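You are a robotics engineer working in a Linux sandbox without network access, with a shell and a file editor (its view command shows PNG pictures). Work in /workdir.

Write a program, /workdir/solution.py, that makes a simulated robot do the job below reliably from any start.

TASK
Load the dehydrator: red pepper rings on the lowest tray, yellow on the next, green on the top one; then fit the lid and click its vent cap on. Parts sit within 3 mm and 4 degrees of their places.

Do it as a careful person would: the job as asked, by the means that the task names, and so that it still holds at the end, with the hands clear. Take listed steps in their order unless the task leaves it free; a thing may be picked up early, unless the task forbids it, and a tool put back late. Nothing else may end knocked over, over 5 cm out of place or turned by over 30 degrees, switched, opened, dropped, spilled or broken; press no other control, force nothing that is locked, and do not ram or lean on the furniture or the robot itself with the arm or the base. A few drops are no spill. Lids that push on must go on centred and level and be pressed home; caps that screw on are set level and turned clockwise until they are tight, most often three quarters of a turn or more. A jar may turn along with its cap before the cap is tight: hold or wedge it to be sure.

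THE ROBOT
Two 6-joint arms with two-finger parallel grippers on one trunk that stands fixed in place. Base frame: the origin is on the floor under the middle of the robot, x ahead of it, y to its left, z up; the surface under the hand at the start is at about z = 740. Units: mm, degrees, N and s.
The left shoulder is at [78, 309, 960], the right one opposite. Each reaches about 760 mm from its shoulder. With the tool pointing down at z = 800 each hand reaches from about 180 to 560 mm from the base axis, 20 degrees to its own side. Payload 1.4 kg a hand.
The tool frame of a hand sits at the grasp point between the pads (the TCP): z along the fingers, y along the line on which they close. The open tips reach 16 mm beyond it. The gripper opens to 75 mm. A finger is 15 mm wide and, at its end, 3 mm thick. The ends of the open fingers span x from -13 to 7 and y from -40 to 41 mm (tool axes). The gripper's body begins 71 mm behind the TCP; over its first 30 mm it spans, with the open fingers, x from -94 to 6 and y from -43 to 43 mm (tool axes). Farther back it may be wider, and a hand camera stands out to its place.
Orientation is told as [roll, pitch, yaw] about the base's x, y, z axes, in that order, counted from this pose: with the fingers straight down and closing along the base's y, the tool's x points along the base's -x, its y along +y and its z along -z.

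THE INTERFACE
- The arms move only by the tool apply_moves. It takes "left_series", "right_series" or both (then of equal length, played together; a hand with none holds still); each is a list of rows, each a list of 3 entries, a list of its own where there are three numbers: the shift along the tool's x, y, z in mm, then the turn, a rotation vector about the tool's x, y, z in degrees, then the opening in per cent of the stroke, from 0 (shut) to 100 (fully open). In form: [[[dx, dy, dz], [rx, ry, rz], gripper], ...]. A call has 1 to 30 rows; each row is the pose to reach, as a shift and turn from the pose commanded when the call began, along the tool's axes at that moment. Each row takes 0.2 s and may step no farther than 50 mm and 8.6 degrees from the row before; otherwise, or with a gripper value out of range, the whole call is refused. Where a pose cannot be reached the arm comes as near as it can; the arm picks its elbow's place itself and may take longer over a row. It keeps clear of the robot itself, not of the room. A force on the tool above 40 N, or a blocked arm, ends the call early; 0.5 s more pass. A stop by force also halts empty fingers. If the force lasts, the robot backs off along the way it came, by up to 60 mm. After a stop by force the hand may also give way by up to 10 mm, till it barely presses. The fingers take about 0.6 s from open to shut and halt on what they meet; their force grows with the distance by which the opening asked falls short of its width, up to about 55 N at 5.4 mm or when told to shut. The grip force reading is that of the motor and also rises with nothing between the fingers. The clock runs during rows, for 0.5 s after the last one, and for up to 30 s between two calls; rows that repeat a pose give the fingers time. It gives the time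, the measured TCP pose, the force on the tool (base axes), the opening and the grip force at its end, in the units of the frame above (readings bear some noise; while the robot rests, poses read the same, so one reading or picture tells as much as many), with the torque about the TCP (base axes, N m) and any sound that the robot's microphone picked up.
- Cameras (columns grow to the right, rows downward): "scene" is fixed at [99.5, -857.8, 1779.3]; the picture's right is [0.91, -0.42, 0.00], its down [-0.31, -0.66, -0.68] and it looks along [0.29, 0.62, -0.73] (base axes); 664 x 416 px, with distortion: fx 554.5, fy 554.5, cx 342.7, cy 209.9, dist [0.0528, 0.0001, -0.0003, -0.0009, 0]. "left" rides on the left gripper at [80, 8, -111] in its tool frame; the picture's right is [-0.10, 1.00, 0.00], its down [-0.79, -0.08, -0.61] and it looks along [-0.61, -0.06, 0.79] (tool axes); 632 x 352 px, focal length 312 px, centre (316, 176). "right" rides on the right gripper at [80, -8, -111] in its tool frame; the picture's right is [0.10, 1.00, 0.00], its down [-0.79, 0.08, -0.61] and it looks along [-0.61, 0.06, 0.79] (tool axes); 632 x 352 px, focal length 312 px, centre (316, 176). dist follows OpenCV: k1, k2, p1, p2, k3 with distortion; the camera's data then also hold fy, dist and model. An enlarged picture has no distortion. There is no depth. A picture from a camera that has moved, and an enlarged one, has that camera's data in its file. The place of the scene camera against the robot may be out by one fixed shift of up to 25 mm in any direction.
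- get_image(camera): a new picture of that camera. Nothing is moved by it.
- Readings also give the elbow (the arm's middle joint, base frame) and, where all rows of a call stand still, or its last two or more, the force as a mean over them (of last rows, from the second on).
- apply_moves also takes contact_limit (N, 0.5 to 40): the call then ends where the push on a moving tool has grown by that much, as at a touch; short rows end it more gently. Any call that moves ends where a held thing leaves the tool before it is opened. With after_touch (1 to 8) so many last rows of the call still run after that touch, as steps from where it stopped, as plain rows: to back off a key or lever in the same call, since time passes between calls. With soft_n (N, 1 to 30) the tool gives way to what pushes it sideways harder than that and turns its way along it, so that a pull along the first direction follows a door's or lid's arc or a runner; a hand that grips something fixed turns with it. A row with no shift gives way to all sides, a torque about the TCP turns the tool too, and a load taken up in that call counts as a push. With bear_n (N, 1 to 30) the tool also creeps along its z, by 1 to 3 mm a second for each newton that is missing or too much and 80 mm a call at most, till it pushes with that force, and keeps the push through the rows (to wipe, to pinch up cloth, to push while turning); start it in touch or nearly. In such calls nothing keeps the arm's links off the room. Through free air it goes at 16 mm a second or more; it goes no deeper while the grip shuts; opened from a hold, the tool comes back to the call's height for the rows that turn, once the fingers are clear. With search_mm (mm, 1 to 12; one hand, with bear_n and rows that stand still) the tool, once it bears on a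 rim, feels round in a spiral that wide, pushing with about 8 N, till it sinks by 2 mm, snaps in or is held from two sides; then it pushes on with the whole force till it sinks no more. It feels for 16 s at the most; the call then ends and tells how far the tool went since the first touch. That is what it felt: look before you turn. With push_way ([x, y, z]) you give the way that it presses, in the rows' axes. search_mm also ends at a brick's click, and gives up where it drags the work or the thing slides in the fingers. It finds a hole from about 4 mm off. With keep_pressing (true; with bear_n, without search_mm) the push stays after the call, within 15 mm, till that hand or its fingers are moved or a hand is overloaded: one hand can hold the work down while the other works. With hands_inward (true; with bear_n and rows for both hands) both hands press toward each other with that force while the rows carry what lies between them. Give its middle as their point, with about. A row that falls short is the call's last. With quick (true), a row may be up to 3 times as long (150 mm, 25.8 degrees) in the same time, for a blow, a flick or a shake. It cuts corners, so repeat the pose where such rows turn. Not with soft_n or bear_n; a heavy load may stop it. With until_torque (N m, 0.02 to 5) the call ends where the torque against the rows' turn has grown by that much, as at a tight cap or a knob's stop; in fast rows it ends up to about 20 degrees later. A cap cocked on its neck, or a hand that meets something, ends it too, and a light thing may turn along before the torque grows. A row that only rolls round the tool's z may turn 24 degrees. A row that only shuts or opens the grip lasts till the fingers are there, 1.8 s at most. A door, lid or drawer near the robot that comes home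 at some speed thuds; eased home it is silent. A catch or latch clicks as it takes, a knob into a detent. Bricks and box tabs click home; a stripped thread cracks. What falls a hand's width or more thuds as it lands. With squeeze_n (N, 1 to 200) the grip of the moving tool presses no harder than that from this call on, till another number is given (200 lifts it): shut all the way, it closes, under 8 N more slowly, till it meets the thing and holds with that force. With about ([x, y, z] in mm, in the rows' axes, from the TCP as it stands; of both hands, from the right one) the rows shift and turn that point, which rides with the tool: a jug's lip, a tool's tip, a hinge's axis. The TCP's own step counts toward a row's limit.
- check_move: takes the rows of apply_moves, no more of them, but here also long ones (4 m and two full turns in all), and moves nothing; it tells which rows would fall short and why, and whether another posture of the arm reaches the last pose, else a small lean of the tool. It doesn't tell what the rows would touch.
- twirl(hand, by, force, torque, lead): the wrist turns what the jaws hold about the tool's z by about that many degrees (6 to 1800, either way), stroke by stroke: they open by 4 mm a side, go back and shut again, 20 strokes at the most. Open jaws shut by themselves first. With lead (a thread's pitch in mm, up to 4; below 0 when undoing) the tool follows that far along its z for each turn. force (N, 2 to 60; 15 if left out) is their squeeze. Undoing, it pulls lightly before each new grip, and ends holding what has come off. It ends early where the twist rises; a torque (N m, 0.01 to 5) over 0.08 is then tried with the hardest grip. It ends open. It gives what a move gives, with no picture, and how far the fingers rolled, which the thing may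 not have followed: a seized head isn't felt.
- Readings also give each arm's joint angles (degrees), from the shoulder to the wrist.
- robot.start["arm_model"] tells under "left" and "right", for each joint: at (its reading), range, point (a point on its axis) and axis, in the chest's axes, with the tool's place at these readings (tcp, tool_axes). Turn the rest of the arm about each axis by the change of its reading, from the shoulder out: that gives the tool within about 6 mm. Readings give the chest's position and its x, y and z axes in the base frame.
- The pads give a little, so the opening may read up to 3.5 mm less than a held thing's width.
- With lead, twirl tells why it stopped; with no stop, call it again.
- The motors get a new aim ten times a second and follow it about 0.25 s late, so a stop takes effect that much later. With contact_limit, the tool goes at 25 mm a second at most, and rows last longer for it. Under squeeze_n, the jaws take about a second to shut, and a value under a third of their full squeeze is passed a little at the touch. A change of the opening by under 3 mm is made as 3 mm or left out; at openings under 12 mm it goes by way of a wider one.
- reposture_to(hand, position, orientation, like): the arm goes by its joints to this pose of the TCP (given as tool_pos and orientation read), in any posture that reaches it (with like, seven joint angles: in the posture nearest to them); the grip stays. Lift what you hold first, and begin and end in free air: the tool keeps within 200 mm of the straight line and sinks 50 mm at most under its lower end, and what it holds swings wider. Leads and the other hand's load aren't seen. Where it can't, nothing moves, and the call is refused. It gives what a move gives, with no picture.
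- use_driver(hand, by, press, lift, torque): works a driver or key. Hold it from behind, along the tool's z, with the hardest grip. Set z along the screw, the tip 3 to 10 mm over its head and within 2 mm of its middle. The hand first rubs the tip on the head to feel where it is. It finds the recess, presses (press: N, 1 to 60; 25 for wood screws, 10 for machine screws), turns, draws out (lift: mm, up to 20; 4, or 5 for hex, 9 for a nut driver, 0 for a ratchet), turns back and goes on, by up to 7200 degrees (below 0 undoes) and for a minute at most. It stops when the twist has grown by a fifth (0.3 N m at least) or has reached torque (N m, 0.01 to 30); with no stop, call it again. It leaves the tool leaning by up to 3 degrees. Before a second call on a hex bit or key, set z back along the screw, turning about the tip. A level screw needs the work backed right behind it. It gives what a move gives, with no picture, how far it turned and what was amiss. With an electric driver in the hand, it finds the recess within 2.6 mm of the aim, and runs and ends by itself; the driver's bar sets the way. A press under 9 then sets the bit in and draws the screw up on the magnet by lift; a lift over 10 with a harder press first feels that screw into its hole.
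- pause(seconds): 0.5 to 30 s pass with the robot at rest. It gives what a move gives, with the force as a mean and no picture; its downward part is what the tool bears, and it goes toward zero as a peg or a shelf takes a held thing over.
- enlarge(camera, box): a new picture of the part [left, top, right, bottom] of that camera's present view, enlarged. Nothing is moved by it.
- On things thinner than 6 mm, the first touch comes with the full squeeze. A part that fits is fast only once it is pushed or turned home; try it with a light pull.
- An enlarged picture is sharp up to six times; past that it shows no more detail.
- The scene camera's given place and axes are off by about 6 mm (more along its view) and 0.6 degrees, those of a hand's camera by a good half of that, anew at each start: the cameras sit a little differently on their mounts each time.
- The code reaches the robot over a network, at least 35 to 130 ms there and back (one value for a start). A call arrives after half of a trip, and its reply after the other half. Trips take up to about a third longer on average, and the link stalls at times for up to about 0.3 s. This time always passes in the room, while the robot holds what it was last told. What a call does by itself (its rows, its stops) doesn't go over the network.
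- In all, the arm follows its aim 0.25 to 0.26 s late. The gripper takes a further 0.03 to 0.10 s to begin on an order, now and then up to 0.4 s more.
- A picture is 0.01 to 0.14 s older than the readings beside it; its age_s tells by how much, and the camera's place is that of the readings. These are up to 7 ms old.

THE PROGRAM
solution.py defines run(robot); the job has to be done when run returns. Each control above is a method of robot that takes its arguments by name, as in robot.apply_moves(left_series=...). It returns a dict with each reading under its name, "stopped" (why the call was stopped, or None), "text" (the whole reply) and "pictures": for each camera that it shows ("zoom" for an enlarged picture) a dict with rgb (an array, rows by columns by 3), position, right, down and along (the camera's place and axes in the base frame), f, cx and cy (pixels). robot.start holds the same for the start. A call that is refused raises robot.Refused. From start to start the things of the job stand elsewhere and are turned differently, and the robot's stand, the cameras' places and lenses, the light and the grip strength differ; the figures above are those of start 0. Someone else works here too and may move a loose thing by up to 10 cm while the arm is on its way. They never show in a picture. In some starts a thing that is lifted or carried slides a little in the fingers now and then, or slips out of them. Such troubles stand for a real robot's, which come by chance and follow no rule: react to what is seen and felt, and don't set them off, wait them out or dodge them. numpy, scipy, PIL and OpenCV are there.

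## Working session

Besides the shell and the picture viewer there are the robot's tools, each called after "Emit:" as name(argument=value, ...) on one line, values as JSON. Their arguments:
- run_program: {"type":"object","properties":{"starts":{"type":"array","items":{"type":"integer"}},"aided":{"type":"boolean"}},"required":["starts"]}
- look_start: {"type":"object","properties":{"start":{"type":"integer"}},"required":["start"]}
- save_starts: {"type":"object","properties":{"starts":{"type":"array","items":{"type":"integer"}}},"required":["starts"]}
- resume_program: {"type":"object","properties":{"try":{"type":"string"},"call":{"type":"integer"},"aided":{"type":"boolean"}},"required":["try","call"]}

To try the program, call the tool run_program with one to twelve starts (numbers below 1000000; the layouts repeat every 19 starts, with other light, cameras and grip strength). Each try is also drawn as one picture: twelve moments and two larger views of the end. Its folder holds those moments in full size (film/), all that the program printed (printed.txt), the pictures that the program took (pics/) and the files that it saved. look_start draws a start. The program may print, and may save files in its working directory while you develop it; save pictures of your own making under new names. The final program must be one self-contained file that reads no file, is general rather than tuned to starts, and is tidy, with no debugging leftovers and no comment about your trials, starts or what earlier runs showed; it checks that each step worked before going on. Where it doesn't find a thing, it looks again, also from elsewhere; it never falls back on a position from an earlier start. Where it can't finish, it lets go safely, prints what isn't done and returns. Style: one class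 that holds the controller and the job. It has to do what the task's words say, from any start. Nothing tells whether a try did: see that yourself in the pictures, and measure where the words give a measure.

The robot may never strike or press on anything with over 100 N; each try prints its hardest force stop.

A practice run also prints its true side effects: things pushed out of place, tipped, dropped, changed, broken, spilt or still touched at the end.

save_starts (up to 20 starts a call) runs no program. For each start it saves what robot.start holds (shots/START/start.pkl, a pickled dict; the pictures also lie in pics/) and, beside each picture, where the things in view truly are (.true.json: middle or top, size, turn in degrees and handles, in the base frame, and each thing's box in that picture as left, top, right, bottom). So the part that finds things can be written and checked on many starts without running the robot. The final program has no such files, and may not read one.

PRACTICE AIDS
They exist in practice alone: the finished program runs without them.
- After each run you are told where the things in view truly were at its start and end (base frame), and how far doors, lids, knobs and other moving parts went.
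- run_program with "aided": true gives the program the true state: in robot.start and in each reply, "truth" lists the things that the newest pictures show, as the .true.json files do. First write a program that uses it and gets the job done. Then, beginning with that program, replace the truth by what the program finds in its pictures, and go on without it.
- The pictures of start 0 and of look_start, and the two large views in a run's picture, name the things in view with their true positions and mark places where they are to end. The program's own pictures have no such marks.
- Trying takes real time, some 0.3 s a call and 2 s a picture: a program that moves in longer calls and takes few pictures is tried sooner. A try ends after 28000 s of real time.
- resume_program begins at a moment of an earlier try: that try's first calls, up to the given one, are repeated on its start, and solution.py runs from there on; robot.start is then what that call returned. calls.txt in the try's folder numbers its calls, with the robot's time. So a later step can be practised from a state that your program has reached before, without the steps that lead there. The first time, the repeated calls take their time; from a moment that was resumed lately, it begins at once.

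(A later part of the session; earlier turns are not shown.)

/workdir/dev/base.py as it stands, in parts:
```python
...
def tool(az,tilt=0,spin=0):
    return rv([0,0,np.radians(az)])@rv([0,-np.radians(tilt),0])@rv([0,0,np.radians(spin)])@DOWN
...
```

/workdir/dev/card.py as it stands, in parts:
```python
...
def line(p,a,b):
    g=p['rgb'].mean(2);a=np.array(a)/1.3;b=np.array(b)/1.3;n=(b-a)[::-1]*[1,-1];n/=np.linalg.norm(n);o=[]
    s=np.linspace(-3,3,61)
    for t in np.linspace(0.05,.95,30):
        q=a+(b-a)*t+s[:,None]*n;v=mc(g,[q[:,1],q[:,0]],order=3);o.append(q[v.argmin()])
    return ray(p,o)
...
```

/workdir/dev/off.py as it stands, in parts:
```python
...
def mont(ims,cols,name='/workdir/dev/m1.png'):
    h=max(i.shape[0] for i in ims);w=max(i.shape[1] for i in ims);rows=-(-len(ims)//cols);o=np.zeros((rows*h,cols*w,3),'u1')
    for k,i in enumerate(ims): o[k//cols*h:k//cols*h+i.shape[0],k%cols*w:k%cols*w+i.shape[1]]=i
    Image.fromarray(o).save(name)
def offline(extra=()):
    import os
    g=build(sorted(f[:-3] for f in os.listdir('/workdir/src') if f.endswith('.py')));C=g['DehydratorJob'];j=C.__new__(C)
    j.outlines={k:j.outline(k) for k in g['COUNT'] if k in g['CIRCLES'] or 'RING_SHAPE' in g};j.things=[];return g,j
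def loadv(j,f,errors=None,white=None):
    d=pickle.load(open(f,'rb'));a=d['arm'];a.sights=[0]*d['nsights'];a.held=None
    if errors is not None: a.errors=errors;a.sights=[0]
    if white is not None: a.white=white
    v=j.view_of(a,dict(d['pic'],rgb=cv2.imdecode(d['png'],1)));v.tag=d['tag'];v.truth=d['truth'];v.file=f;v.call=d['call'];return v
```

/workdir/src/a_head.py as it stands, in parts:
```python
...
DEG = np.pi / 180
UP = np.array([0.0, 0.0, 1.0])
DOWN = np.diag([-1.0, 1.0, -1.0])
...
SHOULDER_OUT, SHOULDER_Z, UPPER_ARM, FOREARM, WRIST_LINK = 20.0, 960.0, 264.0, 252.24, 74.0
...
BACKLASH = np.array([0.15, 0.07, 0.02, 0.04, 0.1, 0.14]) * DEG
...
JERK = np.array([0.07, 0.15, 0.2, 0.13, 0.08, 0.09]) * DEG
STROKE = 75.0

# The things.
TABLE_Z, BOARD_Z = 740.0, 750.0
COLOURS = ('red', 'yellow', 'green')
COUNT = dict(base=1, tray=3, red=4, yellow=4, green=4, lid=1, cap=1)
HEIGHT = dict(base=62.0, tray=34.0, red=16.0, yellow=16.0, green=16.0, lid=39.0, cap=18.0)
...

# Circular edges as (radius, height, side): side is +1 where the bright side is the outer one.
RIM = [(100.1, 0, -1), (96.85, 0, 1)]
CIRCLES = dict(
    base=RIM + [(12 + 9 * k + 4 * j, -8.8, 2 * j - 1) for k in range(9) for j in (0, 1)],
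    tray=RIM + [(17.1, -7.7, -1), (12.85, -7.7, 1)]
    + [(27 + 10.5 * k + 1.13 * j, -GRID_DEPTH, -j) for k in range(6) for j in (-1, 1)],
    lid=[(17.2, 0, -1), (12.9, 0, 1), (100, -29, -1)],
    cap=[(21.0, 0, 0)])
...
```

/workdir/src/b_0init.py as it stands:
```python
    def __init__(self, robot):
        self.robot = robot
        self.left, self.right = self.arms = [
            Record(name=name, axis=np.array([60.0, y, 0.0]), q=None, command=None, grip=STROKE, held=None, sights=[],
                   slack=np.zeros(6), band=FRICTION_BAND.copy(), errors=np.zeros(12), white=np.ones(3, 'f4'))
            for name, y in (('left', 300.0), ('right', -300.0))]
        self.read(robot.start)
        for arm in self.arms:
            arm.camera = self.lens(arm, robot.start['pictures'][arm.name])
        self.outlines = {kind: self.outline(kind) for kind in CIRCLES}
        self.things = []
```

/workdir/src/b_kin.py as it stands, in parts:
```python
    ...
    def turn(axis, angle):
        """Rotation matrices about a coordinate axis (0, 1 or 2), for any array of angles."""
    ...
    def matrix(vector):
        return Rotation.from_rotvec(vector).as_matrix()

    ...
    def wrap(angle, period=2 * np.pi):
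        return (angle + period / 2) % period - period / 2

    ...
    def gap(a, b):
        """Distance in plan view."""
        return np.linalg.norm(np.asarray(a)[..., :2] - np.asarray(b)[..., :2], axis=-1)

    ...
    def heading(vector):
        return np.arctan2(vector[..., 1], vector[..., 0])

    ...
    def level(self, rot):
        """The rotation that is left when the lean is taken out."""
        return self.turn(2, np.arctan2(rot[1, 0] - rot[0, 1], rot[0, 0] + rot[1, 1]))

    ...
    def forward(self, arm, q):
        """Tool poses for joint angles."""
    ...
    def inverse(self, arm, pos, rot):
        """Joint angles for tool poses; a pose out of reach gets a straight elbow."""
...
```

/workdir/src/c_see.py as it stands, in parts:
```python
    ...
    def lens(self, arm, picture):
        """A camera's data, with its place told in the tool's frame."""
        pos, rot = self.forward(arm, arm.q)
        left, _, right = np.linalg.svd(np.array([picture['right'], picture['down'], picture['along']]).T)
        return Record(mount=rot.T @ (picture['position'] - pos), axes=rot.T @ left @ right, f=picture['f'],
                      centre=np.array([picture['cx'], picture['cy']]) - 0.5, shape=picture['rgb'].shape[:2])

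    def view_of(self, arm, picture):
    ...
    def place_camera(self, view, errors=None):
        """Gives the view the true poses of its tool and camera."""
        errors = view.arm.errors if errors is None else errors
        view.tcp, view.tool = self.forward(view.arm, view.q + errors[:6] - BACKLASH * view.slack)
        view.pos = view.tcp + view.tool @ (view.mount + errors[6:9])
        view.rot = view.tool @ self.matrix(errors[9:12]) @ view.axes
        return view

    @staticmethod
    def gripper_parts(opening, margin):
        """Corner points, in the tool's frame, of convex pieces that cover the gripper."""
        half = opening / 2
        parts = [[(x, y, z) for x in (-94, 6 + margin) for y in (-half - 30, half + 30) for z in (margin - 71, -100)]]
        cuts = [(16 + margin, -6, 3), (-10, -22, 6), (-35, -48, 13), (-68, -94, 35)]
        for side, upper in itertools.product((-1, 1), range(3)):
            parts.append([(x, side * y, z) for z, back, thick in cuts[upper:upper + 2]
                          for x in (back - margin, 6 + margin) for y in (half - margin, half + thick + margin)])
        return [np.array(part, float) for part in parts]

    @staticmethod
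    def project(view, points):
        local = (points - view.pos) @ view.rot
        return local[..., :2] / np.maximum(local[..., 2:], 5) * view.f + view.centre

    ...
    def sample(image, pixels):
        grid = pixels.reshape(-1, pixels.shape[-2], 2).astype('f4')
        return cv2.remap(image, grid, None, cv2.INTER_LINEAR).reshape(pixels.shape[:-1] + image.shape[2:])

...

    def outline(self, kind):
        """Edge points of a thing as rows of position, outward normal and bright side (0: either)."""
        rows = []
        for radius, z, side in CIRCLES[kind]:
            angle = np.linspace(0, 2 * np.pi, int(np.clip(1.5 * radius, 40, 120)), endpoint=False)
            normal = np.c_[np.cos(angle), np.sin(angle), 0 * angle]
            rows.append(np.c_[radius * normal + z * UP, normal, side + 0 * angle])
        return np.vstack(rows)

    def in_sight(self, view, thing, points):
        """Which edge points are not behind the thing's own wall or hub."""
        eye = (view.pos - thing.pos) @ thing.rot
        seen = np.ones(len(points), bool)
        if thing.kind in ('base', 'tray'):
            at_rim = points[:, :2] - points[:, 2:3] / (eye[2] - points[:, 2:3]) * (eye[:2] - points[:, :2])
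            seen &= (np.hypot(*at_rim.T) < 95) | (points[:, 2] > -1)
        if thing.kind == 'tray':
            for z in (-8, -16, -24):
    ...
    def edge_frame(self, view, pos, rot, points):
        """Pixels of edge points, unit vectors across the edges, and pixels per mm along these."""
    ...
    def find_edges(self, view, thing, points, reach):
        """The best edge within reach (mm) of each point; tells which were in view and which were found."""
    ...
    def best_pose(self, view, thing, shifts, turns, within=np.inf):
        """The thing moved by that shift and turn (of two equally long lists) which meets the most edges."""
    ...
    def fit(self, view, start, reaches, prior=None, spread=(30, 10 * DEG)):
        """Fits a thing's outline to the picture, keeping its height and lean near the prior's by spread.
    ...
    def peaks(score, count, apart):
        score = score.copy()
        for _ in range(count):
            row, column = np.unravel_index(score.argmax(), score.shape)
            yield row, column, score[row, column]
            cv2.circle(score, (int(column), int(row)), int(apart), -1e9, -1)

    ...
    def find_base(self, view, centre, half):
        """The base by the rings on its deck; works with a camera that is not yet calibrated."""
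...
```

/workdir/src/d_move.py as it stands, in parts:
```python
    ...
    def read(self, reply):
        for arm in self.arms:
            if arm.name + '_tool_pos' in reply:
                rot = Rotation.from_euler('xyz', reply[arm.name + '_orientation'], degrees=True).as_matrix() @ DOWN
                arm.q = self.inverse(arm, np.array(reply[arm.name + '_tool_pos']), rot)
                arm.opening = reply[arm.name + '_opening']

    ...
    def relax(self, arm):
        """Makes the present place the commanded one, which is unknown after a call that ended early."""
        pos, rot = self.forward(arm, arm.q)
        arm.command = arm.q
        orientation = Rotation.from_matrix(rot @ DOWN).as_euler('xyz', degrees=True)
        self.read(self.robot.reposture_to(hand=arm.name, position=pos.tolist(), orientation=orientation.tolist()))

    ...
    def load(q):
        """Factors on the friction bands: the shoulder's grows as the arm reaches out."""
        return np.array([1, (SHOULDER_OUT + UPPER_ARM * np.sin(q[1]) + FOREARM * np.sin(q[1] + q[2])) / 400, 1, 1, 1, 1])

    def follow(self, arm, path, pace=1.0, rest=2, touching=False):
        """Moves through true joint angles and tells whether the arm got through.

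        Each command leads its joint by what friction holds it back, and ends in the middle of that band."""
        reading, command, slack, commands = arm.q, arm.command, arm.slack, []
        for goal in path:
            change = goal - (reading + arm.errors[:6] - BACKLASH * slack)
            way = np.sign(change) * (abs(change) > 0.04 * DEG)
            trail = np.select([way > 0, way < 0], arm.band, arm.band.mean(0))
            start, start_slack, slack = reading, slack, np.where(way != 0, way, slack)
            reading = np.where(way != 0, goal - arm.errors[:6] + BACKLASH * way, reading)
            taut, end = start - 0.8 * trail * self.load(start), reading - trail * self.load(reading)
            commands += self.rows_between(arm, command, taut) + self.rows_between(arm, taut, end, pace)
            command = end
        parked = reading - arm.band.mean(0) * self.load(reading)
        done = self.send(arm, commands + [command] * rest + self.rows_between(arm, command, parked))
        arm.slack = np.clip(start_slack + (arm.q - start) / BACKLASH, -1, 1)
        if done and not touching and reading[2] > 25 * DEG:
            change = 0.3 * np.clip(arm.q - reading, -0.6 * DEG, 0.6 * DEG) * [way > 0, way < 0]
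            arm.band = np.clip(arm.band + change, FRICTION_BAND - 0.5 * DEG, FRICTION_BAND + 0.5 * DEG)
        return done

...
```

```bash
cd /workdir/dev; cat > k8.py <<'E'
from off import *
g,j=offline();globals().update(g)
def bundle(o,u,tilt0=0):
    A=lambda k:np.array([getattr(v,k) for v in o]);Q,SL,M,AX,SE,NO,ID,Z=map(A,('q','slack','mount','axes','seen','normal','id','z'));arm=o[0].arm
    def res(x):
        fore=Q[:,1]+Q[:,2];p,R=j.forward(arm,Q);com=p+R@[-40,0,-120]-arm.axis;ro=np.hypot(com[:,0],com[:,1]);el=20+264*np.sin(Q[:,1]);p4=el+252*np.sin(fore)
        lat=-com[:,0]*np.sin(Q[:,0])+com[:,1]*np.cos(Q[:,0])
        tau=np.c_[0*ro,(ro+p4*.7+el*1.1)/1000,(ro-el+.6*(p4-el))/500,(ro-p4)/100,lat/100,0*ro]
        q=Q+x[:6]*DEG-BACKLASH*SL+u[0]*x[15:21]*tau*DEG
        p,R=j.forward(arm,q);Rb=j.matrix([x[21]*DEG*u[1],x[22]*DEG*u[1],0]);o0=arm.axis+[0,0,900];p=(p-o0)@Rb.T+o0;R=Rb@R
        cp=p+(R@(M+x[6:9])[...,None])[...,0];cR=R@j.matrix(x[9:12]*DEG)@AX;P=cp+(cR@SE[...,None])[...,0]
        for i in set(ID): P[ID==i,:2]-=P[ID==i,:2].mean(0)
        P[:,2]-=Z+x[14]
        return np.c_[P,np.cross((cR@NO[...,None])[...,0],UP)[:,:2]/DEG*3]
    sig=np.r_[[2.5]*6,[4]*3,[.35]*3,200,200,1,[.7]*6,1,1]
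    x=least_squares(lambda x:np.r_[res(x).ravel()/.5,x/sig],np.zeros(23)).x
    print(u,res(x).std(0),'off',x[:6],'cam',x[6:9],'dz',x[14:15],'sag',x[16:20],'tilt',x[21:])
for s in(18,5,0):
    o=[]
    for f in sorted(glob.glob(f'../runs/007_start{s}/v_left_??.pkl')):
        d=pickle.load(open(f,'rb'));last=d['last'];h='left'
        arm=Record(name=h,axis=np.array([60,300,0.]),errors=np.zeros(12),slack=np.zeros(6),white=np.ones(3,'f4'),sights=[],opening=75)
        arm.q=j.inverse(arm,np.array(last[h+'_tool_pos']),Rotation.from_euler('xyz',last[h+'_orientation'],degrees=True).as_matrix()@DOWN);arm.camera=j.lens(arm,d['pic']);v=j.view_of(arm,d['pic'])
        w=[w for w in pickle.load(open('bf2.pkl','rb'))[s,h] if np.allclose(w.q,v.q)]
        if not w: continue
        w=w[0];w.id=0;w.z=802;o.append(w);T=[t for t in d['truth'] if 'tray' in t['name']];B=np.array([t for t in d['truth'] if 'base' in t['name']][0]['centre'])+31*UP
        n=v.rot@w.normal;c=v.pos+v.rot@w.seen;Rn=j.matrix(np.cross(UP,n))
        for t in T:
            p=c+Rn@(np.array(t['centre'])+17*UP-B);G=np.array(list(itertools.product(np.arange(-12,13,1.5),repeat=2)));G=np.c_[G,0*G[:,0]]
            b=j.fit(v,j.best_pose(v,Record(kind='tray',pos=p,rot=Rn),G,0*G),(3,2,1.5))
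            if b.match>.85 and b.shown>.6: o.append(Record(**{**vars(w),'seen':(b.pos-v.pos)@v.rot,'normal':b.rot[:,2]@v.rot,'id':t['centre'][1],'z':774}));o[-1].rel=((b.pos-c)@n,np.arccos(b.rot[:,2]@n)/DEG)
    print(s,len(o),'rel',np.mean([w.rel for w in o if w.id],0),np.std([w.rel for w in o if w.id],0))
    for u in((0,0),(1,0),(0,1),(1,1)): bundle(o,u)
E
python3 k8.py
```

```text
18 55 rel [-28.01   0.06] [0.3  0.03]
(0, 0) [0.51 0.78 0.41 0.53 0.35] off [-0.    0.05  0.19  3.26 -0.37 -1.12] cam [-2.48 -1.8   4.58] dz [3.77] sag [0. 0. 0. 0.] tilt [0. 0.]
(1, 0) [0.46 0.78 0.35 0.52 0.22] off [-0.   -0.39  0.41  3.36 -0.39 -1.13] cam [-2.67 -1.9   8.37] dz [1.25] sag [ 0.32 -0.31  0.74 -0.54] tilt [0. 0.]
(0, 1) [0.52 0.77 0.34 0.26 0.34] off [ 0.    0.92  0.1   3.24 -0.48 -1.07] cam [-2.72 -1.76  4.78] dz [3.97] sag [-0. -0.  0. -0.] tilt [ 0.12 -0.82]
(1, 1) [0.47 0.77 0.27 0.25 0.23] off [-0.    0.8   0.03  3.29 -0.48 -1.09] cam [-2.9  -1.89  8.62] dz [1.12] sag [ 0.12 -0.07  0.66 -0.32] tilt [ 0.09 -0.88]
5 41 rel [-27.75   0.03] [0. 0.]
(0, 0) [0.84 0.72 0.54 0.41 0.61] off [ 0.    0.34 -0.12 -1.51  2.46 -2.11] cam [0.26 0.01 0.48] dz [0.96] sag [0. 0. 0. 0.] tilt [0. 0.]
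(1, 0) [0.78 0.71 0.43 0.4  0.47] off [-0.   -0.43  1.17 -1.26  2.48 -2.11] cam [-0.06 -0.01  4.15] dz [-0.15] sag [ 0.43 -1.53  0.93  0.67] tilt [0. 0.]
(0, 1) [0.84 0.73 0.54 0.31 0.6 ] off [ 0.    0.77 -0.16 -1.51  2.45 -2.07] cam [0.14 0.01 0.65] dz [1.08] sag [0. 0. 0. 0.] tilt [-0.07 -0.42]
(1, 1) [0.79 0.71 0.44 0.32 0.46] off [-0.    0.14  1.   -1.27  2.48 -2.08] cam [-0.14 -0.04  4.32] dz [-0.18] sag [ 0.33 -1.45  0.91  0.76] tilt [-0.09 -0.39]
0 40 rel [-28.12   0.06] [0. 0.]
(0, 0) [0.94 0.98 0.97 0.51 0.56] off [-0.    0.41  0.03  4.27  2.   -2.98] cam [ 1.83 -0.92 -2.75] dz [2.46] sag [0. 0. 0. 0.] tilt [0. 0.]
(1, 0) [0.93 0.91 0.88 0.5  0.43] off [-0.   -1.02  0.71  4.29  2.04 -2.96] cam [ 1.46 -0.8   2.03] dz [0.24] sag [ 0.86 -0.31  0.97 -1.74] tilt [0. 0.]
(0, 1) [0.94 0.84 0.93 0.32 0.55] off [-0.    1.48 -0.    4.21  1.65 -2.97] cam [ 1.67 -0.88 -2.4 ] dz [2.41] sag [0. 0. 0. 0.] tilt [ 0.08 -1.1 ]
(1, 1) [0.91 0.83 0.84 0.32 0.45] off [ 0.    0.4   0.03  4.22  1.68 -2.94] cam [ 1.42 -0.81  1.99] dz [-0.08] sag [ 0.59  0.2   0.82 -1.66] tilt [ 0.12 -0.98]
```

```bash
cd /workdir/src; cat > e_cal.py <<'E'
    # ---------------------------------------------------------------- calibration

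    def find_fingertips(self, views):
        """Pixels of the open fingers' front corners, from pictures with different backgrounds."""
        view, tips = views[0], []
        brightest = np.sort([v.grey for v in views], axis=0)[-2:].mean(0)
        for side, part in zip((-1, 1), self.gripper_parts(STROKE, 0.0)[1::3]):
            tip = self.project(view, view.tcp + view.tool @ (FINGERTIP * (1, side, 1)))
            shape = np.ones((4 * 37, 4 * 41), 'f4')
            corners = self.project(view, view.tcp + part @ view.tool.T) - tip + (20.5, 12.5)
            cv2.fillConvexPoly(shape, cv2.convexHull(np.round(4 * corners - 0.5).astype('i4')), 0)
            left, top = np.round(tip - (60, 52)).astype(int)
            region = brightest[top:top + 117, left:left + 121]
            region = np.minimum(region, np.percentile(region, 3) + 60)
            score = cv2.matchTemplate(cv2.resize(region, None, fx=4, fy=4), shape, cv2.TM_CCOEFF_NORMED)
            row, column, best = next(self.peaks(score, 1, 1))
            if best < 0.8:
                return None
            tips.append((left + 20 + column / 4, top + 12 + row / 4))
        return np.array(tips)

    def adjust(self, arm):
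        """Fits the arm's errors to its sights of the base and of its fingertips; returns the worst miss."""
        known = self.base.pos if arm is self.right else None

        def misses(errors):
            views = [self.place_camera(view, errors) for view in arm.sights]
            places = np.array([view.pos + view.rot @ view.target for view in views])
            middle = np.r_[places[:, :2].mean(0) if known is None else known[:2], TABLE_Z + HEIGHT['base']]
            leans = np.array([view.rot[:2] @ view.normal for view in views])
            tips = views[0].tcp + (FINGERTIP * [(1, -1, 1), (1, 1, 1)]) @ views[0].tool.T
            tips = np.zeros(4) if arm.tips is None else (self.project(views[0], tips) - arm.tips).ravel()
            return np.r_[(places - middle).ravel(), leans.ravel() / (0.2 * DEG), tips / 0.4, errors / ERROR_SPREAD]

        result = least_squares(misses, arm.errors, x_scale=ERROR_SPREAD)
        arm.errors = result.x
        for view in arm.sights:
            self.place_camera(view)
        return abs(result.fun[:3 * len(arm.sights)]).max()

E
python3 - <<'E'
s=open('a_head.py').read()
s=s.replace("STROKE = 75.0\n","""STROKE = 75.0
FINGERTIP = np.array([6.0, STROKE / 2, 16.0])
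# What calibration finds: joint offsets, the camera's shift and turn, three sags and the arm's height.
ERROR_SPREAD = np.r_[[2.5 * DEG] * 6, [4.0] * 3, [0.35 * DEG] * 3, [0.8 * DEG] * 3, 2.0]
""")
open('a_head.py','w').write(s)
s=open('c_see.py').read()
s=s.replace("""        view.tcp, view.tool = self.forward(view.arm, view.q + errors[:6] - BACKLASH * view.slack)
""","""        view.tcp, view.tool = self.forward(view.arm, view.q + self.bias(errors, view.q) - BACKLASH * view.slack)
""")
open('c_see.py','w').write(s)
E
cd ../dev; cat > k9.py <<'E'
from off import *
g,j=offline();globals().update(g)
ims=[]
for s,cam in((18,(-2.8,-1.9,8.5)),(5,(-.1,0,4.2)),(0,(1.4,-.8,2))):
  for h in('left','right'):
    V=[]
    for f in sorted(glob.glob(f'../runs/007_start{s}/v_{h}_0[0-7].pkl')):
        d=pickle.load(open(f,'rb'));last=d['last']
        arm=Record(name=h,axis=np.array([60,300 if h=='left' else -300,0.]),errors=np.zeros(16),slack=np.zeros(6),white=np.ones(3,'f4'),sights=[],opening=75)
        j.bias=lambda e,q:e[:6]
        arm.q=j.inverse(arm,np.array(last[h+'_tool_pos']),Rotation.from_euler('xyz',last[h+'_orientation'],degrees=True).as_matrix()@DOWN);arm.camera=j.lens(arm,d['pic']);V.append(j.view_of(arm,d['pic']))
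    T=j.find_fingertips(V);v=V[0]
    if T is None: print(s,h,None);continue
    def r(x):
        j.place_camera(v,np.r_[np.zeros(6),x,np.zeros(4)]);return np.r_[(j.project(v,v.tcp+(FINGERTIP*[(1,-1,1),(1,1,1)])@v.tool.T)-T).ravel()/.4,x/ERROR_SPREAD[6:12]]
    x=least_squares(r,np.zeros(6)).x;print(s,h,x[:3],x[3:]/DEG,cam if h=='left' else '');r(x)
    im=cv2.resize(np.sort([w.grey for w in V],axis=0)[-2:].mean(0),None,fx=4,fy=4).astype('u1');im=np.dstack([im]*3)
    for p in j.gripper_parts(75,0): cv2.polylines(im,[cv2.convexHull(((j.project(v,v.tcp+p@v.tool.T)+.5)*4).astype('i4'))],True,(255,0,0))
    ims.append(im[450:1000,600:1950])
mont(ims[:4],2)
E
python3 k9.py
```

```text
18 left [-2.74 -0.93  8.64] [-0.12  0.04  0.21] (-2.8, -1.9, 8.5)
18 right [1.12 3.61 0.82] [-0.01  0.03 -0.13] 
5 left [-0.65 -2.    7.03] [ 0.09  0.06 -0.09] (-0.1, 0, 4.2)
5 right [-0.39 -0.07  5.18] [-0.07  0.05  0.14] 
0 left [-0.27 -0.57  0.52] [ 0.04  0.   -0.04] (1.4, -0.8, 2)
0 right [-3.43  0.1   2.25] [ 0.   -0.04  0.01] 
```

View /workdir/dev/m1.png

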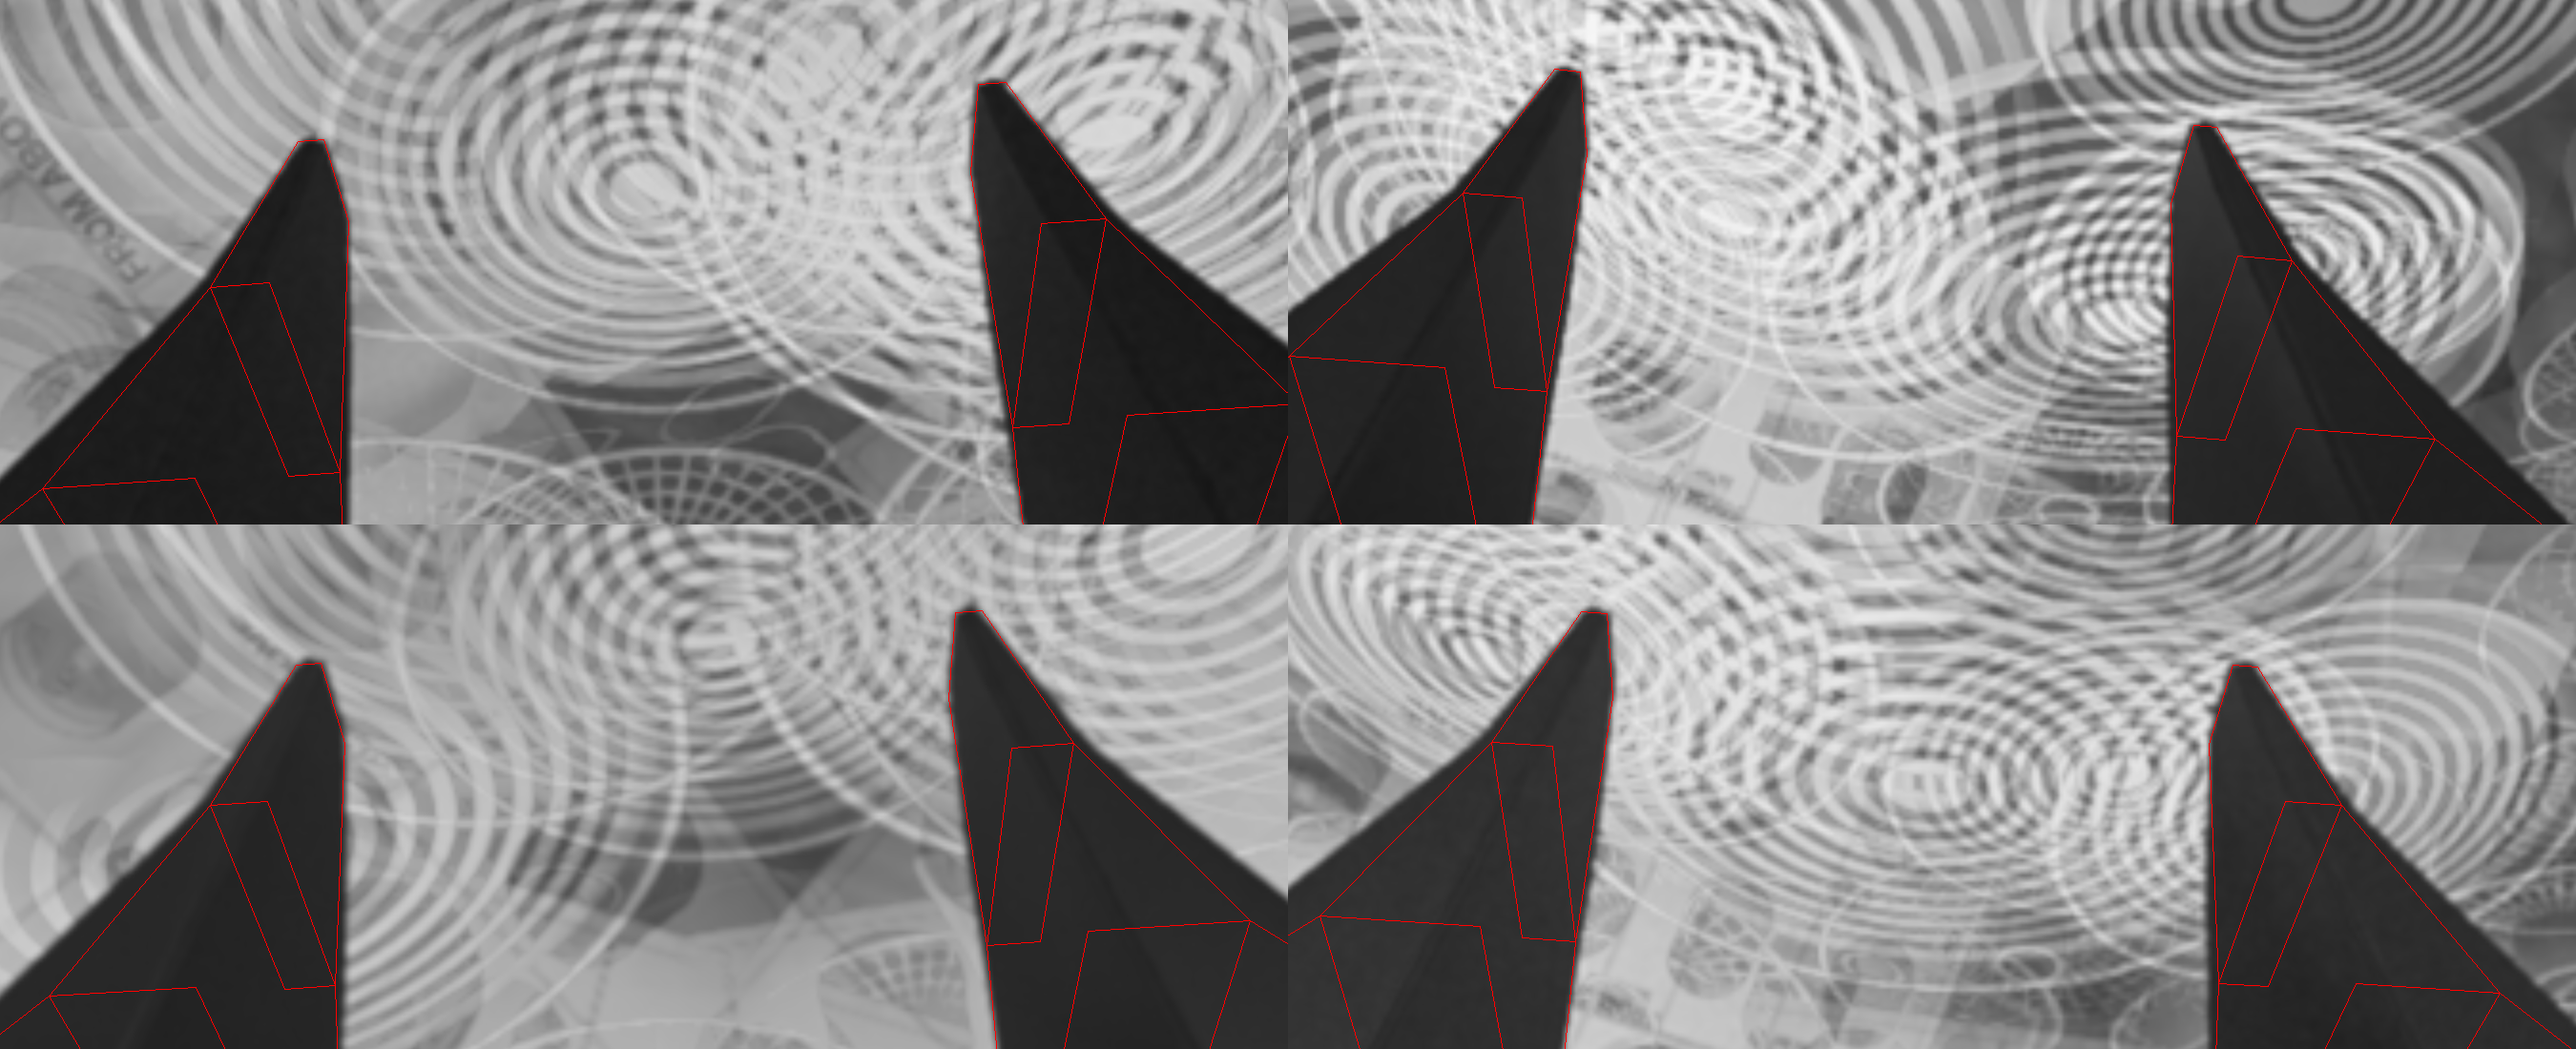

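```bash
cd /workdir/src; python3 - <<'E'
def rep(f,*ps):
    s=open(f).read()
    for a,b in zip(ps[::2],ps[1::2]):
        assert a in s,(f,a);s=s.replace(a,b)
    open(f,'w').write(s)
rep('a_head.py',", three sags and the arm's height."," and three sags.","[0.8 * DEG] * 3, 2.0]","[0.8 * DEG] * 3]")
rep('c_see.py',"(-35, -48, 13)","(-35, -48, 17)")
rep('b_0init.py',"errors=np.zeros(12)","errors=0 * ERROR_SPREAD, tips=None")
rep('d_move.py','''    @staticmethod
    def angles(arm):
        return arm.q + arm.errors[:6] - BACKLASH * arm.slack
''','''    @staticmethod
    def stretch(q):
        """How far the arm reaches out, as a share of its usual reach."""
        return (SHOULDER_OUT + UPPER_ARM * np.sin(q[1]) + FOREARM * np.sin(q[1] + q[2])) / 400

    def bias(self, errors, q):
        """By how much the joints truly stand off their readings."""
        return errors[:6] + (0, errors[12] * (self.stretch(q) - 1), 0, errors[13] * np.sin(q[1:4].sum()), errors[14] * np.sin(q[4]), 0)

    def angles(self, arm):
        return arm.q + self.bias(arm.errors, arm.q) - BACKLASH * arm.slack
''','''    @staticmethod
    def load(q):
''','''    def load(self, q):
''',"np.array([1, (SHOULDER_OUT + UPPER_ARM * np.sin(q[1]) + FOREARM * np.sin(q[1] + q[2])) / 400, 1, 1, 1, 1])","np.array([1, self.stretch(q), 1, 1, 1, 1])",
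"""            change = goal - (reading + arm.errors[:6] - BACKLASH * slack)
""","""            goal = goal - self.bias(arm.errors, goal - arm.errors[:6])
            change = goal - (reading - BACKLASH * slack)
""","goal - arm.errors[:6] + BACKLASH * way","goal + BACKLASH * way")
E
cat > /workdir/dev/rep.py <<'E'
def rep(f,*ps):
    f='/workdir/src/'+f;s=open(f).read()
    for a,b in zip(ps[::2],ps[1::2]):
        assert a in s,(f,a);s=s.replace(a,b)
    open(f,'w').write(s)
def meth(f,name,new):
    import re
    f='/workdir/src/'+f;s=open(f).read()
    m=re.search(r'(    @staticmethod\n)?    def %s\(.*?\n\n(?=    (def |@|# --)|\Z)'%name,s,re.S);assert m,name
    open(f,'w').write(s[:m.start()]+(new.strip('\n')+'\n\n' if new else '')+s[m.end():])
E
cd ../dev; cat > k10.py <<'E'
from off import *
g,j=offline();globals().update(g);E={}
for s in(2,5,13):
    F=sorted(glob.glob(f'../runs/010_start{s}/v*.pkl'));V=[loadv(j,f,np.zeros(15)) for f in F]
    for h in('left','right'):
        C=[v for v in V if v.tag=='cal' and v.arm.name==h]
        if not C: continue
        arm=C[0].arm;arm.sights=C;arm.tips=j.find_fingertips(C);j.right=arm if h=='right' else None
        for v in C: v.arm=arm;b=j.find_base(v,np.array([460,270,802.]),220);v.target=(b.pos-v.pos)@v.rot;v.normal=b.rot[:,2]@v.rot
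        w=j.adjust(arm);E[s,h]=arm.errors;print(s,h,'worst %.1f'%w,arm.errors[:6]/DEG,arm.errors[6:9],arm.errors[9:]/DEG)
        if h=='left':
            j.base=Record(pos=np.mean([v.pos+v.rot@v.target for v in C],0));B=np.array([t for t in C[0].truth if 'base' in t['name']][0]['centre']);print('  base err',j.base.pos-B-31*UP)
        for v in V:
            if v.arm.name==h and 'tray' in v.tag:
                v=loadv(j,v.file,arm.errors);t=min([t for t in v.truth if 'tray' in t['name']],key=lambda t:j.gap(t['centre'],v.tcp));p=np.array(t['centre'])+17*UP
                G=np.array(list(itertools.product(np.arange(-12,13,1.5),repeat=2)));G=np.c_[G,0*G[:,0]]
                b=j.fit(v,j.best_pose(v,Record(kind='tray',pos=p,rot=np.eye(3)),G,0*G),(3,2,1.5));print('  tray',p,b.pos-p,b.rot[:2,2]/DEG,'%.2f %.2f'%(b.match,b.shown))
pickle.dump(E,open('err010.pkl','wb'))
ims=[]
for s in(2,5,13):
    for f in sorted(glob.glob(f'../runs/010_start{s}/v*.pkl')):
        d=pickle.load(open(f,'rb'))
        if 'pepper' not in d['tag'] or ('zoom' not in d['tag'] and 'red' not in d['tag']): continue
        v=loadv(j,f,E[s,d['arm'].name]);t=min([t for t in v.truth if 'pepper' in t['name']],key=lambda t:j.gap(t['centre'],v.tcp));p=np.array(t['centre'])+8*UP
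        l=np.arange(-40,40.1,.4);X,Y=np.meshgrid(l,-l);P=p+np.stack([X,Y,0*X],-1)@j.turn(2,t['yaw']*DEG).T
        ims.append(np.clip(j.sample(v.rgb,j.project(v,P)),0,255).astype('u1'));cv2.circle(ims[-1],(100,100),2,(255,255,255))
mont(ims,9)
E
python3 k10.py
```

```text
2 left worst 2.1 [-0.    0.07 -0.63  1.85 -0.43  0.1 ] [-0.41 -4.02  3.07] [ 0.04 -0.31  0.01  0.17 -0.76 -0.11]
  base err [-4.5  -1.48 -0.02]
  tray [277. 454. 774.] [-2.96  2.91  0.8 ] [ 0.15 -0.49] 0.93 0.75
  tray [308. 696. 774.] [-0.52  3.    3.71] [ 0.24 -0.79] 0.93 0.76
  tray [528. 509. 774.] [-1.02 -1.53  2.43] [-0.12 -0.51] 0.93 0.76
2 right worst 2.2 [-0.55  0.71 -0.81  3.57 -0.32 -0.44] [-1.19  0.82  1.98] [-0.13 -0.08  0.2   0.24 -0.67 -1.07]
5 left worst 1.6 [ 0.    0.1  -0.85 -0.76  2.41 -1.89] [-1.77 -1.16  6.11] [ 0.04 -0.25 -0.03  0.1  -0.58 -0.09]
  base err [ 9.    8.8  -0.04]
  tray [334. 455. 774.] [ 6.74 10.28  0.53] [ 0.2  -0.68] 0.92 0.75
  tray [358. 696. 774.] [-5.09 -4.15 -0.41] [-0.33 -0.73] 0.21 0.66
  tray [580. 519. 774.] [ 5.3  11.15  1.13] [ 0.11 -0.65] 0.91 0.72
5 right worst 3.6 [-0.47  3.15 -4.19  1.21  0.2   4.79] [-2.75  0.7   4.1 ] [ 0.24  0.8   0.17 -1.09 -1.69  0.71]
13 left worst 1.8 [ 0.    0.12 -0.85 -0.33  2.2  -3.15] [-7.47  2.02  9.05] [ 0.47 -0.17 -0.28 -0.05 -0.42 -0.21]
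  base err [ 5.89  8.54 -0.04]
  tray [303. 510. 774.] [ 4.45 11.15  1.03] [-0.02 -0.57] 0.89 0.72
  tray [308. 746. 774.] [ 5.31 -9.12 -0.63] [ 0.48 -1.97] 0.18 0.69
```

View /workdir/dev/m1.png

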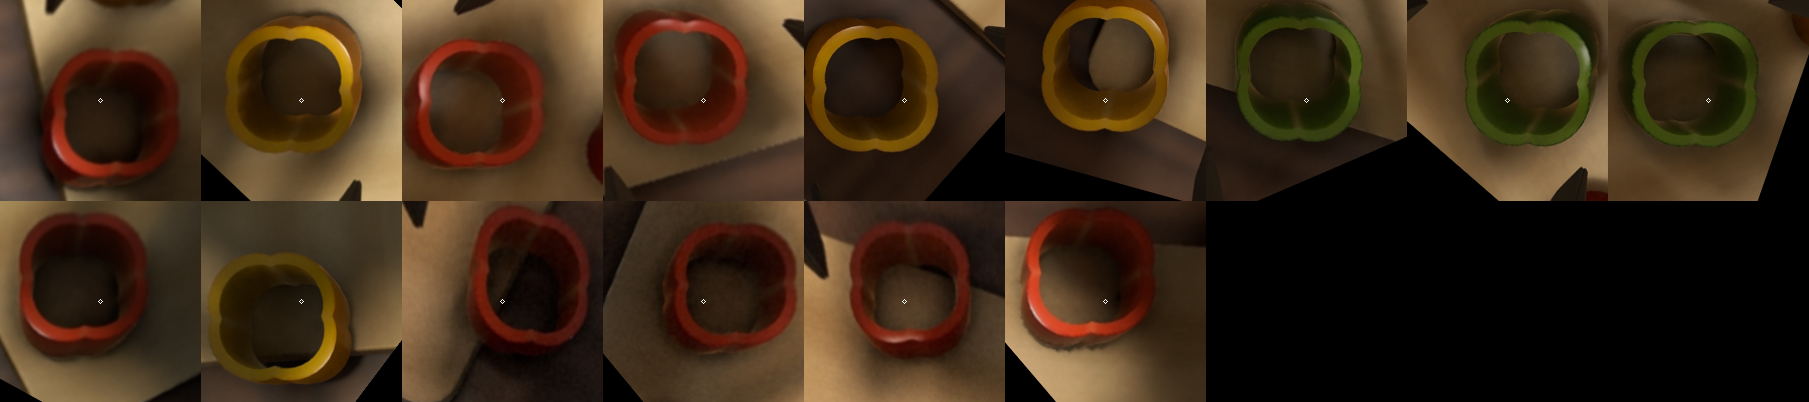

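```bash
cd /workdir/dev; python3 - <<'E'
from rep import *
rep('a_head.py',"\n# Circular edges","RING_SHAPE = (24.4, 3.2, 4.6)\n\n# Circular edges")
meth('c_see.py','outline','''
    def outline(self, kind):
        """Edge points of a thing as rows of position, outward normal and bright side (0: either)."""
        rows = []
        if kind in COLOURS:
            angle = np.arange(2.5, 360, 5) * DEG
            for notch, bulge in RING_EDGES:
                radius, rise = notch + bulge * abs(np.sin(2 * angle)), 2 * bulge * np.cos(2 * angle) * np.sign(np.sin(2 * angle))
                facing = angle - np.arctan2(rise, radius)
                rows.append(np.c_[radius * np.cos(angle), radius * np.sin(angle), 0 * angle,
                                  np.cos(facing), np.sin(facing), 0 * angle, 0 * angle])
        for radius, z, side in CIRCLES.get(kind, ()):
            angle = np.linspace(0, 2 * np.pi, int(np.clip(1.5 * radius, 40, 120)), endpoint=False)
            normal = np.c_[np.cos(angle), np.sin(angle), 0 * angle]
            rows.append(np.c_[radius * normal + z * UP, normal, side + 0 * angle])
        return np.vstack(rows)
''')
rep('a_head.py',"RING_SHAPE = (24.4, 3.2, 4.6)\n","\n# A pepper ring's outer and inner edge as (radius at the four notches, bulge of the lobes).\nRING_EDGES = ((24.4, 3.2), (19.8, 3.2))\n")
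rep('b_0init.py',"for kind in CIRCLES}","for kind in COUNT}","tips=None","tips=None, shift=np.zeros(3)")
rep('d_move.py',"np.array(reply[arm.name + '_tool_pos']), rot)","reply[arm.name + '_tool_pos'] + arm.shift, rot)","position=pos.tolist()","position=(pos - arm.shift).tolist()")
rep('c_see.py',"(picture['position'] - pos)","(picture['position'] + arm.shift - pos)")
meth('e_cal.py','adjust','''
    def adjust(self, arm):
        """Fits the arm's errors to its sights of the base and of its fingertips; returns the worst miss.

        The right arm is also shifted so that it sees the base where the left one does."""
        def misses(errors):
            views = [self.place_camera(view, errors) for view in arm.sights]
            places = np.array([view.pos + view.rot @ view.target for view in views])
            middle = np.r_[places[:, :2].mean(0), TABLE_Z + HEIGHT['base']]
            leans = np.array([view.rot[:2] @ view.normal for view in views])
            tips = views[0].tcp + (FINGERTIP * [(1, -1, 1), (1, 1, 1)]) @ views[0].tool.T
            tips = np.zeros(4) if arm.tips is None else (self.project(views[0], tips) - arm.tips).ravel()
            shift = arm.shift + (self.base.pos - middle) * (arm is self.right)
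            return np.r_[(places - middle).ravel(), leans.ravel() / (0.2 * DEG), tips / 0.4, errors / ERROR_SPREAD, shift / 5]

        result = least_squares(misses, arm.errors, x_scale=ERROR_SPREAD)
        shift = 5 * result.fun[-3:] * (1, 1, 0)
        arm.errors, arm.axis, arm.shift = result.x, arm.axis - arm.shift + shift, shift
        for view in arm.sights:
            self.place_camera(view)
        return abs(result.fun[:3 * len(arm.sights)]).max()
''')
E
sed -i "s/ if k in g\['CIRCLES'\] or 'RING_SHAPE' in g//; s/a.held=None/a.held=None;a.shift=getattr(a,'shift',np.zeros(3))/" off.py
python3 - <<'E'
s=open('k10.py').read();s=s[:s.index('ims=[]')].replace("j.right=arm if h=='right' else None","j.right=arm if h=='right' else None;j.base=j.base if h=='right' else Record(pos=np.zeros(3))").replace("arm.errors[9:]/DEG)","arm.errors[9:]/DEG,arm.shift)")
open('k10.py','w').write(s)
E
python3 k10.py | grep worst; cat > k11.py <<'E'
from off import *
g,j=offline();globals().update(g);E=pickle.load(open('err010.pkl','rb'));ims=[];RES={}
G=np.array(list(itertools.product(np.arange(-18,18.1,1.5),np.arange(-18,18.1,1.5),(-5,0,5))));T=np.c_[0*G[:,:2],G[:,2]*DEG];G[:,2]=0
for s in(2,5,13):
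    for f in sorted(glob.glob(f'../runs/010_start{s}/v*.pkl')):
        d=pickle.load(open(f,'rb'))
        if 'pepper' not in d['tag']: continue
        v=loadv(j,f,E[s,d['arm'].name]);t=min([t for t in v.truth if 'pepper' in t['name']],key=lambda t:j.gap(t['centre'],v.tcp));p=np.array(t['centre'])+8*UP;k=t['name'].split()[0]
        if t['tilt']>2: continue
        b=j.best_pose(v,Record(kind=k,pos=p,rot=j.turn(2,t['yaw']*DEG)),G,T);b=j.fit(v,b,(2,1.2,1,1));fl=j.fit(v,b,(1,1),Record(pos=b.pos,rot=j.level(b.rot)),(30,.1*DEG))
        print(s,v.arm.name[0],k[0],d['tag'][0],b.pos-p,b.rot[:2,2]/DEG,'yaw %.1f'%(j.wrap(j.heading(fl.rot[:,0])-t['yaw']*DEG)/DEG),'%.2f %.2f'%(b.match,fl.match),'z %.1f'%(fl.pos-p)[2])
        if d['tag'][0]=='z' or k=='red':
            P=j.outlines[k];found,across,seen,good=j.find_edges(v,fl,P,1.2);px,ac,sc=j.edge_frame(v,fl.pos,fl.rot,P);RES.setdefault(k,[]).append(np.where(good,((found-px)*ac).sum(1)/sc,np.nan))
im=np.full((600,1460,3),255,'u1')
for i,k in enumerate(COLOURS):
    R=np.array(RES[k]);cv2.line(im,(0,100+200*i),(1460,100+200*i),(0,0,0))
    for r in R:
        for x,y in enumerate(r):
            if y==y: cv2.circle(im,(x*10+5,int(100+200*i-y*70)),2,(255,0,0) if x<72 else (0,0,255),-1)
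    print(k,np.nanmedian(R.reshape(-1,2,4,18).transpose(1,3,0,2).reshape(2,18,-1),axis=2))
Image.fromarray(im).save('m1.png')
E
python3 k11.py
```

```text
2 left worst 2.1 [-0.    0.07 -0.63  1.85 -0.43  0.1 ] [-0.41 -4.02  3.07] [ 0.04 -0.31  0.01  0.17 -0.76 -0.11] [0. 0. 0.]
2 right worst 2.2 [-0.54  0.72 -0.83  3.57 -0.32 -0.44] [-1.2   0.82  1.98] [-0.13 -0.08  0.2   0.23 -0.68 -1.07] [ 0.11 -0.17 -0.  ]
5 left worst 1.6 [ 0.    0.1  -0.85 -0.76  2.41 -1.89] [-1.77 -1.16  6.11] [ 0.04 -0.25 -0.03  0.1  -0.58 -0.09] [0. 0. 0.]
5 right worst 2.8 [-0.5   0.89 -1.04  1.79  0.24  4.89] [0.02 1.01 4.98] [ 0.36 -0.3   0.21  0.23 -1.16 -1.08] [ 9.17 11.36 -0.  ]
13 left worst 1.8 [ 0.    0.12 -0.85 -0.33  2.2  -3.15] [-7.47  2.02  9.05] [ 0.47 -0.17 -0.28 -0.05 -0.42 -0.21] [0. 0. 0.]
2 l r h [-6.46 -4.3   1.28] [ 1.06 -1.34] yaw -0.3 0.76 0.74 z -0.1
2 l y h [-4.5  -4.15 -0.24] [1.15 0.65] yaw -0.5 0.66 0.63 z -0.3
2 l y z [-4.82 -3.8   0.33] [0.25 0.65] yaw -0.3 0.64 0.64 z 0.6
2 r r h [-8.11 -2.24 -0.45] [0.66 0.09] yaw -1.5 0.80 0.78 z -0.9
2 r r h [-7.97 -4.16 -1.95] [-0.37  0.58] yaw -0.4 0.78 0.77 z -2.0
2 r y h [-10.58  -4.19  -1.54] [-0.49  0.23] yaw -0.6 0.78 0.75 z -1.1
2 r y z [-10.62  -4.15  -1.48] [-0.65  0.28] yaw -0.6 0.73 0.74 z -0.9
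2 r y h [-10.5   -5.18  -1.15] [0.05 0.04] yaw -0.8 0.75 0.76 z -1.2
2 r y z [-10.74  -5.12  -0.81] [0.23 0.28] yaw -1.1 0.70 0.70 z -1.0
2 r g h [-6.19 -3.78 -2.86] [-0.3   0.57] yaw -2.1 0.79 0.81 z -2.8
2 r g z [-6.62 -4.06 -1.93] [0.08 0.09] yaw -2.1 0.73 0.73 z -2.0
2 r g h [-9.53 -1.56 -1.43] [-0.95  0.01] yaw -0.1 0.76 0.74 z -0.7
2 r g z [-10.17  -1.96  -0.36] [ 0.37 -0.1 ] yaw -0.1 0.69 0.70 z -0.7
2 r g h [-7.13 -0.67 -2.4 ] [ 0.53 -1.06] yaw -1.4 0.78 0.77 z -2.2
2 r g z [-7.87 -1.49 -0.73] [ 0.23 -0.24] yaw -0.7 0.69 0.68 z -0.8
5 l r h [11.42  1.72  1.41] [ 0.17 -0.94] yaw 1.7 0.84 0.80 z 0.8
5 l y h [12.09  5.14  0.62] [ 0.46 -0.69] yaw 1.3 0.75 0.69 z -0.0
5 l y z [11.68  5.34  1.23] [ 0.31 -0.56] yaw 1.5 0.72 0.72 z 0.8
5 r r h [-0.17  0.23 -1.05] [0.58 0.43] yaw 0.2 0.78 0.79 z -1.7
5 r r h [-1.72 -1.02 -4.45] [-0.46  0.43] yaw -0.3 0.77 0.78 z -4.3
13 l r h [10.68  7.06  1.6 ] [ 0.31 -0.34] yaw 1.0 0.74 0.73 z 1.3
red [[-0.16  0.06  0.02  0.14  0.3   0.17  0.24  0.24  0.13  0.13  0.23  0.13  0.14  0.22  0.17  0.09  0.11 -0.1 ]
 [-0.07  0.04  0.01 -0.06 -0.09 -0.14 -0.23 -0.17 -0.25 -0.36 -0.28 -0.23 -0.19 -0.04 -0.07 -0.03 -0.   -0.07]]
yellow [[-0.12  0.2   0.23  0.27  0.29  0.15  0.15  0.23  0.22  0.17  0.14  0.08  0.16  0.21  0.16  0.15  0.16 -0.1 ]
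 [-0.12  0.01 -0.1  -0.13 -0.15 -0.25 -0.25 -0.27 -0.29 -0.3  -0.28 -0.27 -0.2  -0.07 -0.1  -0.04 -0.01 -0.16]]
green [[-0.18  0.06 -0.03  0.15  0.16  0.17  0.25  0.24  0.14  0.35  0.25 -0.    0.03  0.13  0.18  0.1   0.16 -0.24]
 [-0.06  0.11  0.02  0.05 -0.13 -0.23 -0.22 -0.2  -0.32 -0.29 -0.23 -0.24 -0.05 -0.   -0.01 -0.02  0.09 -0.05]]
```

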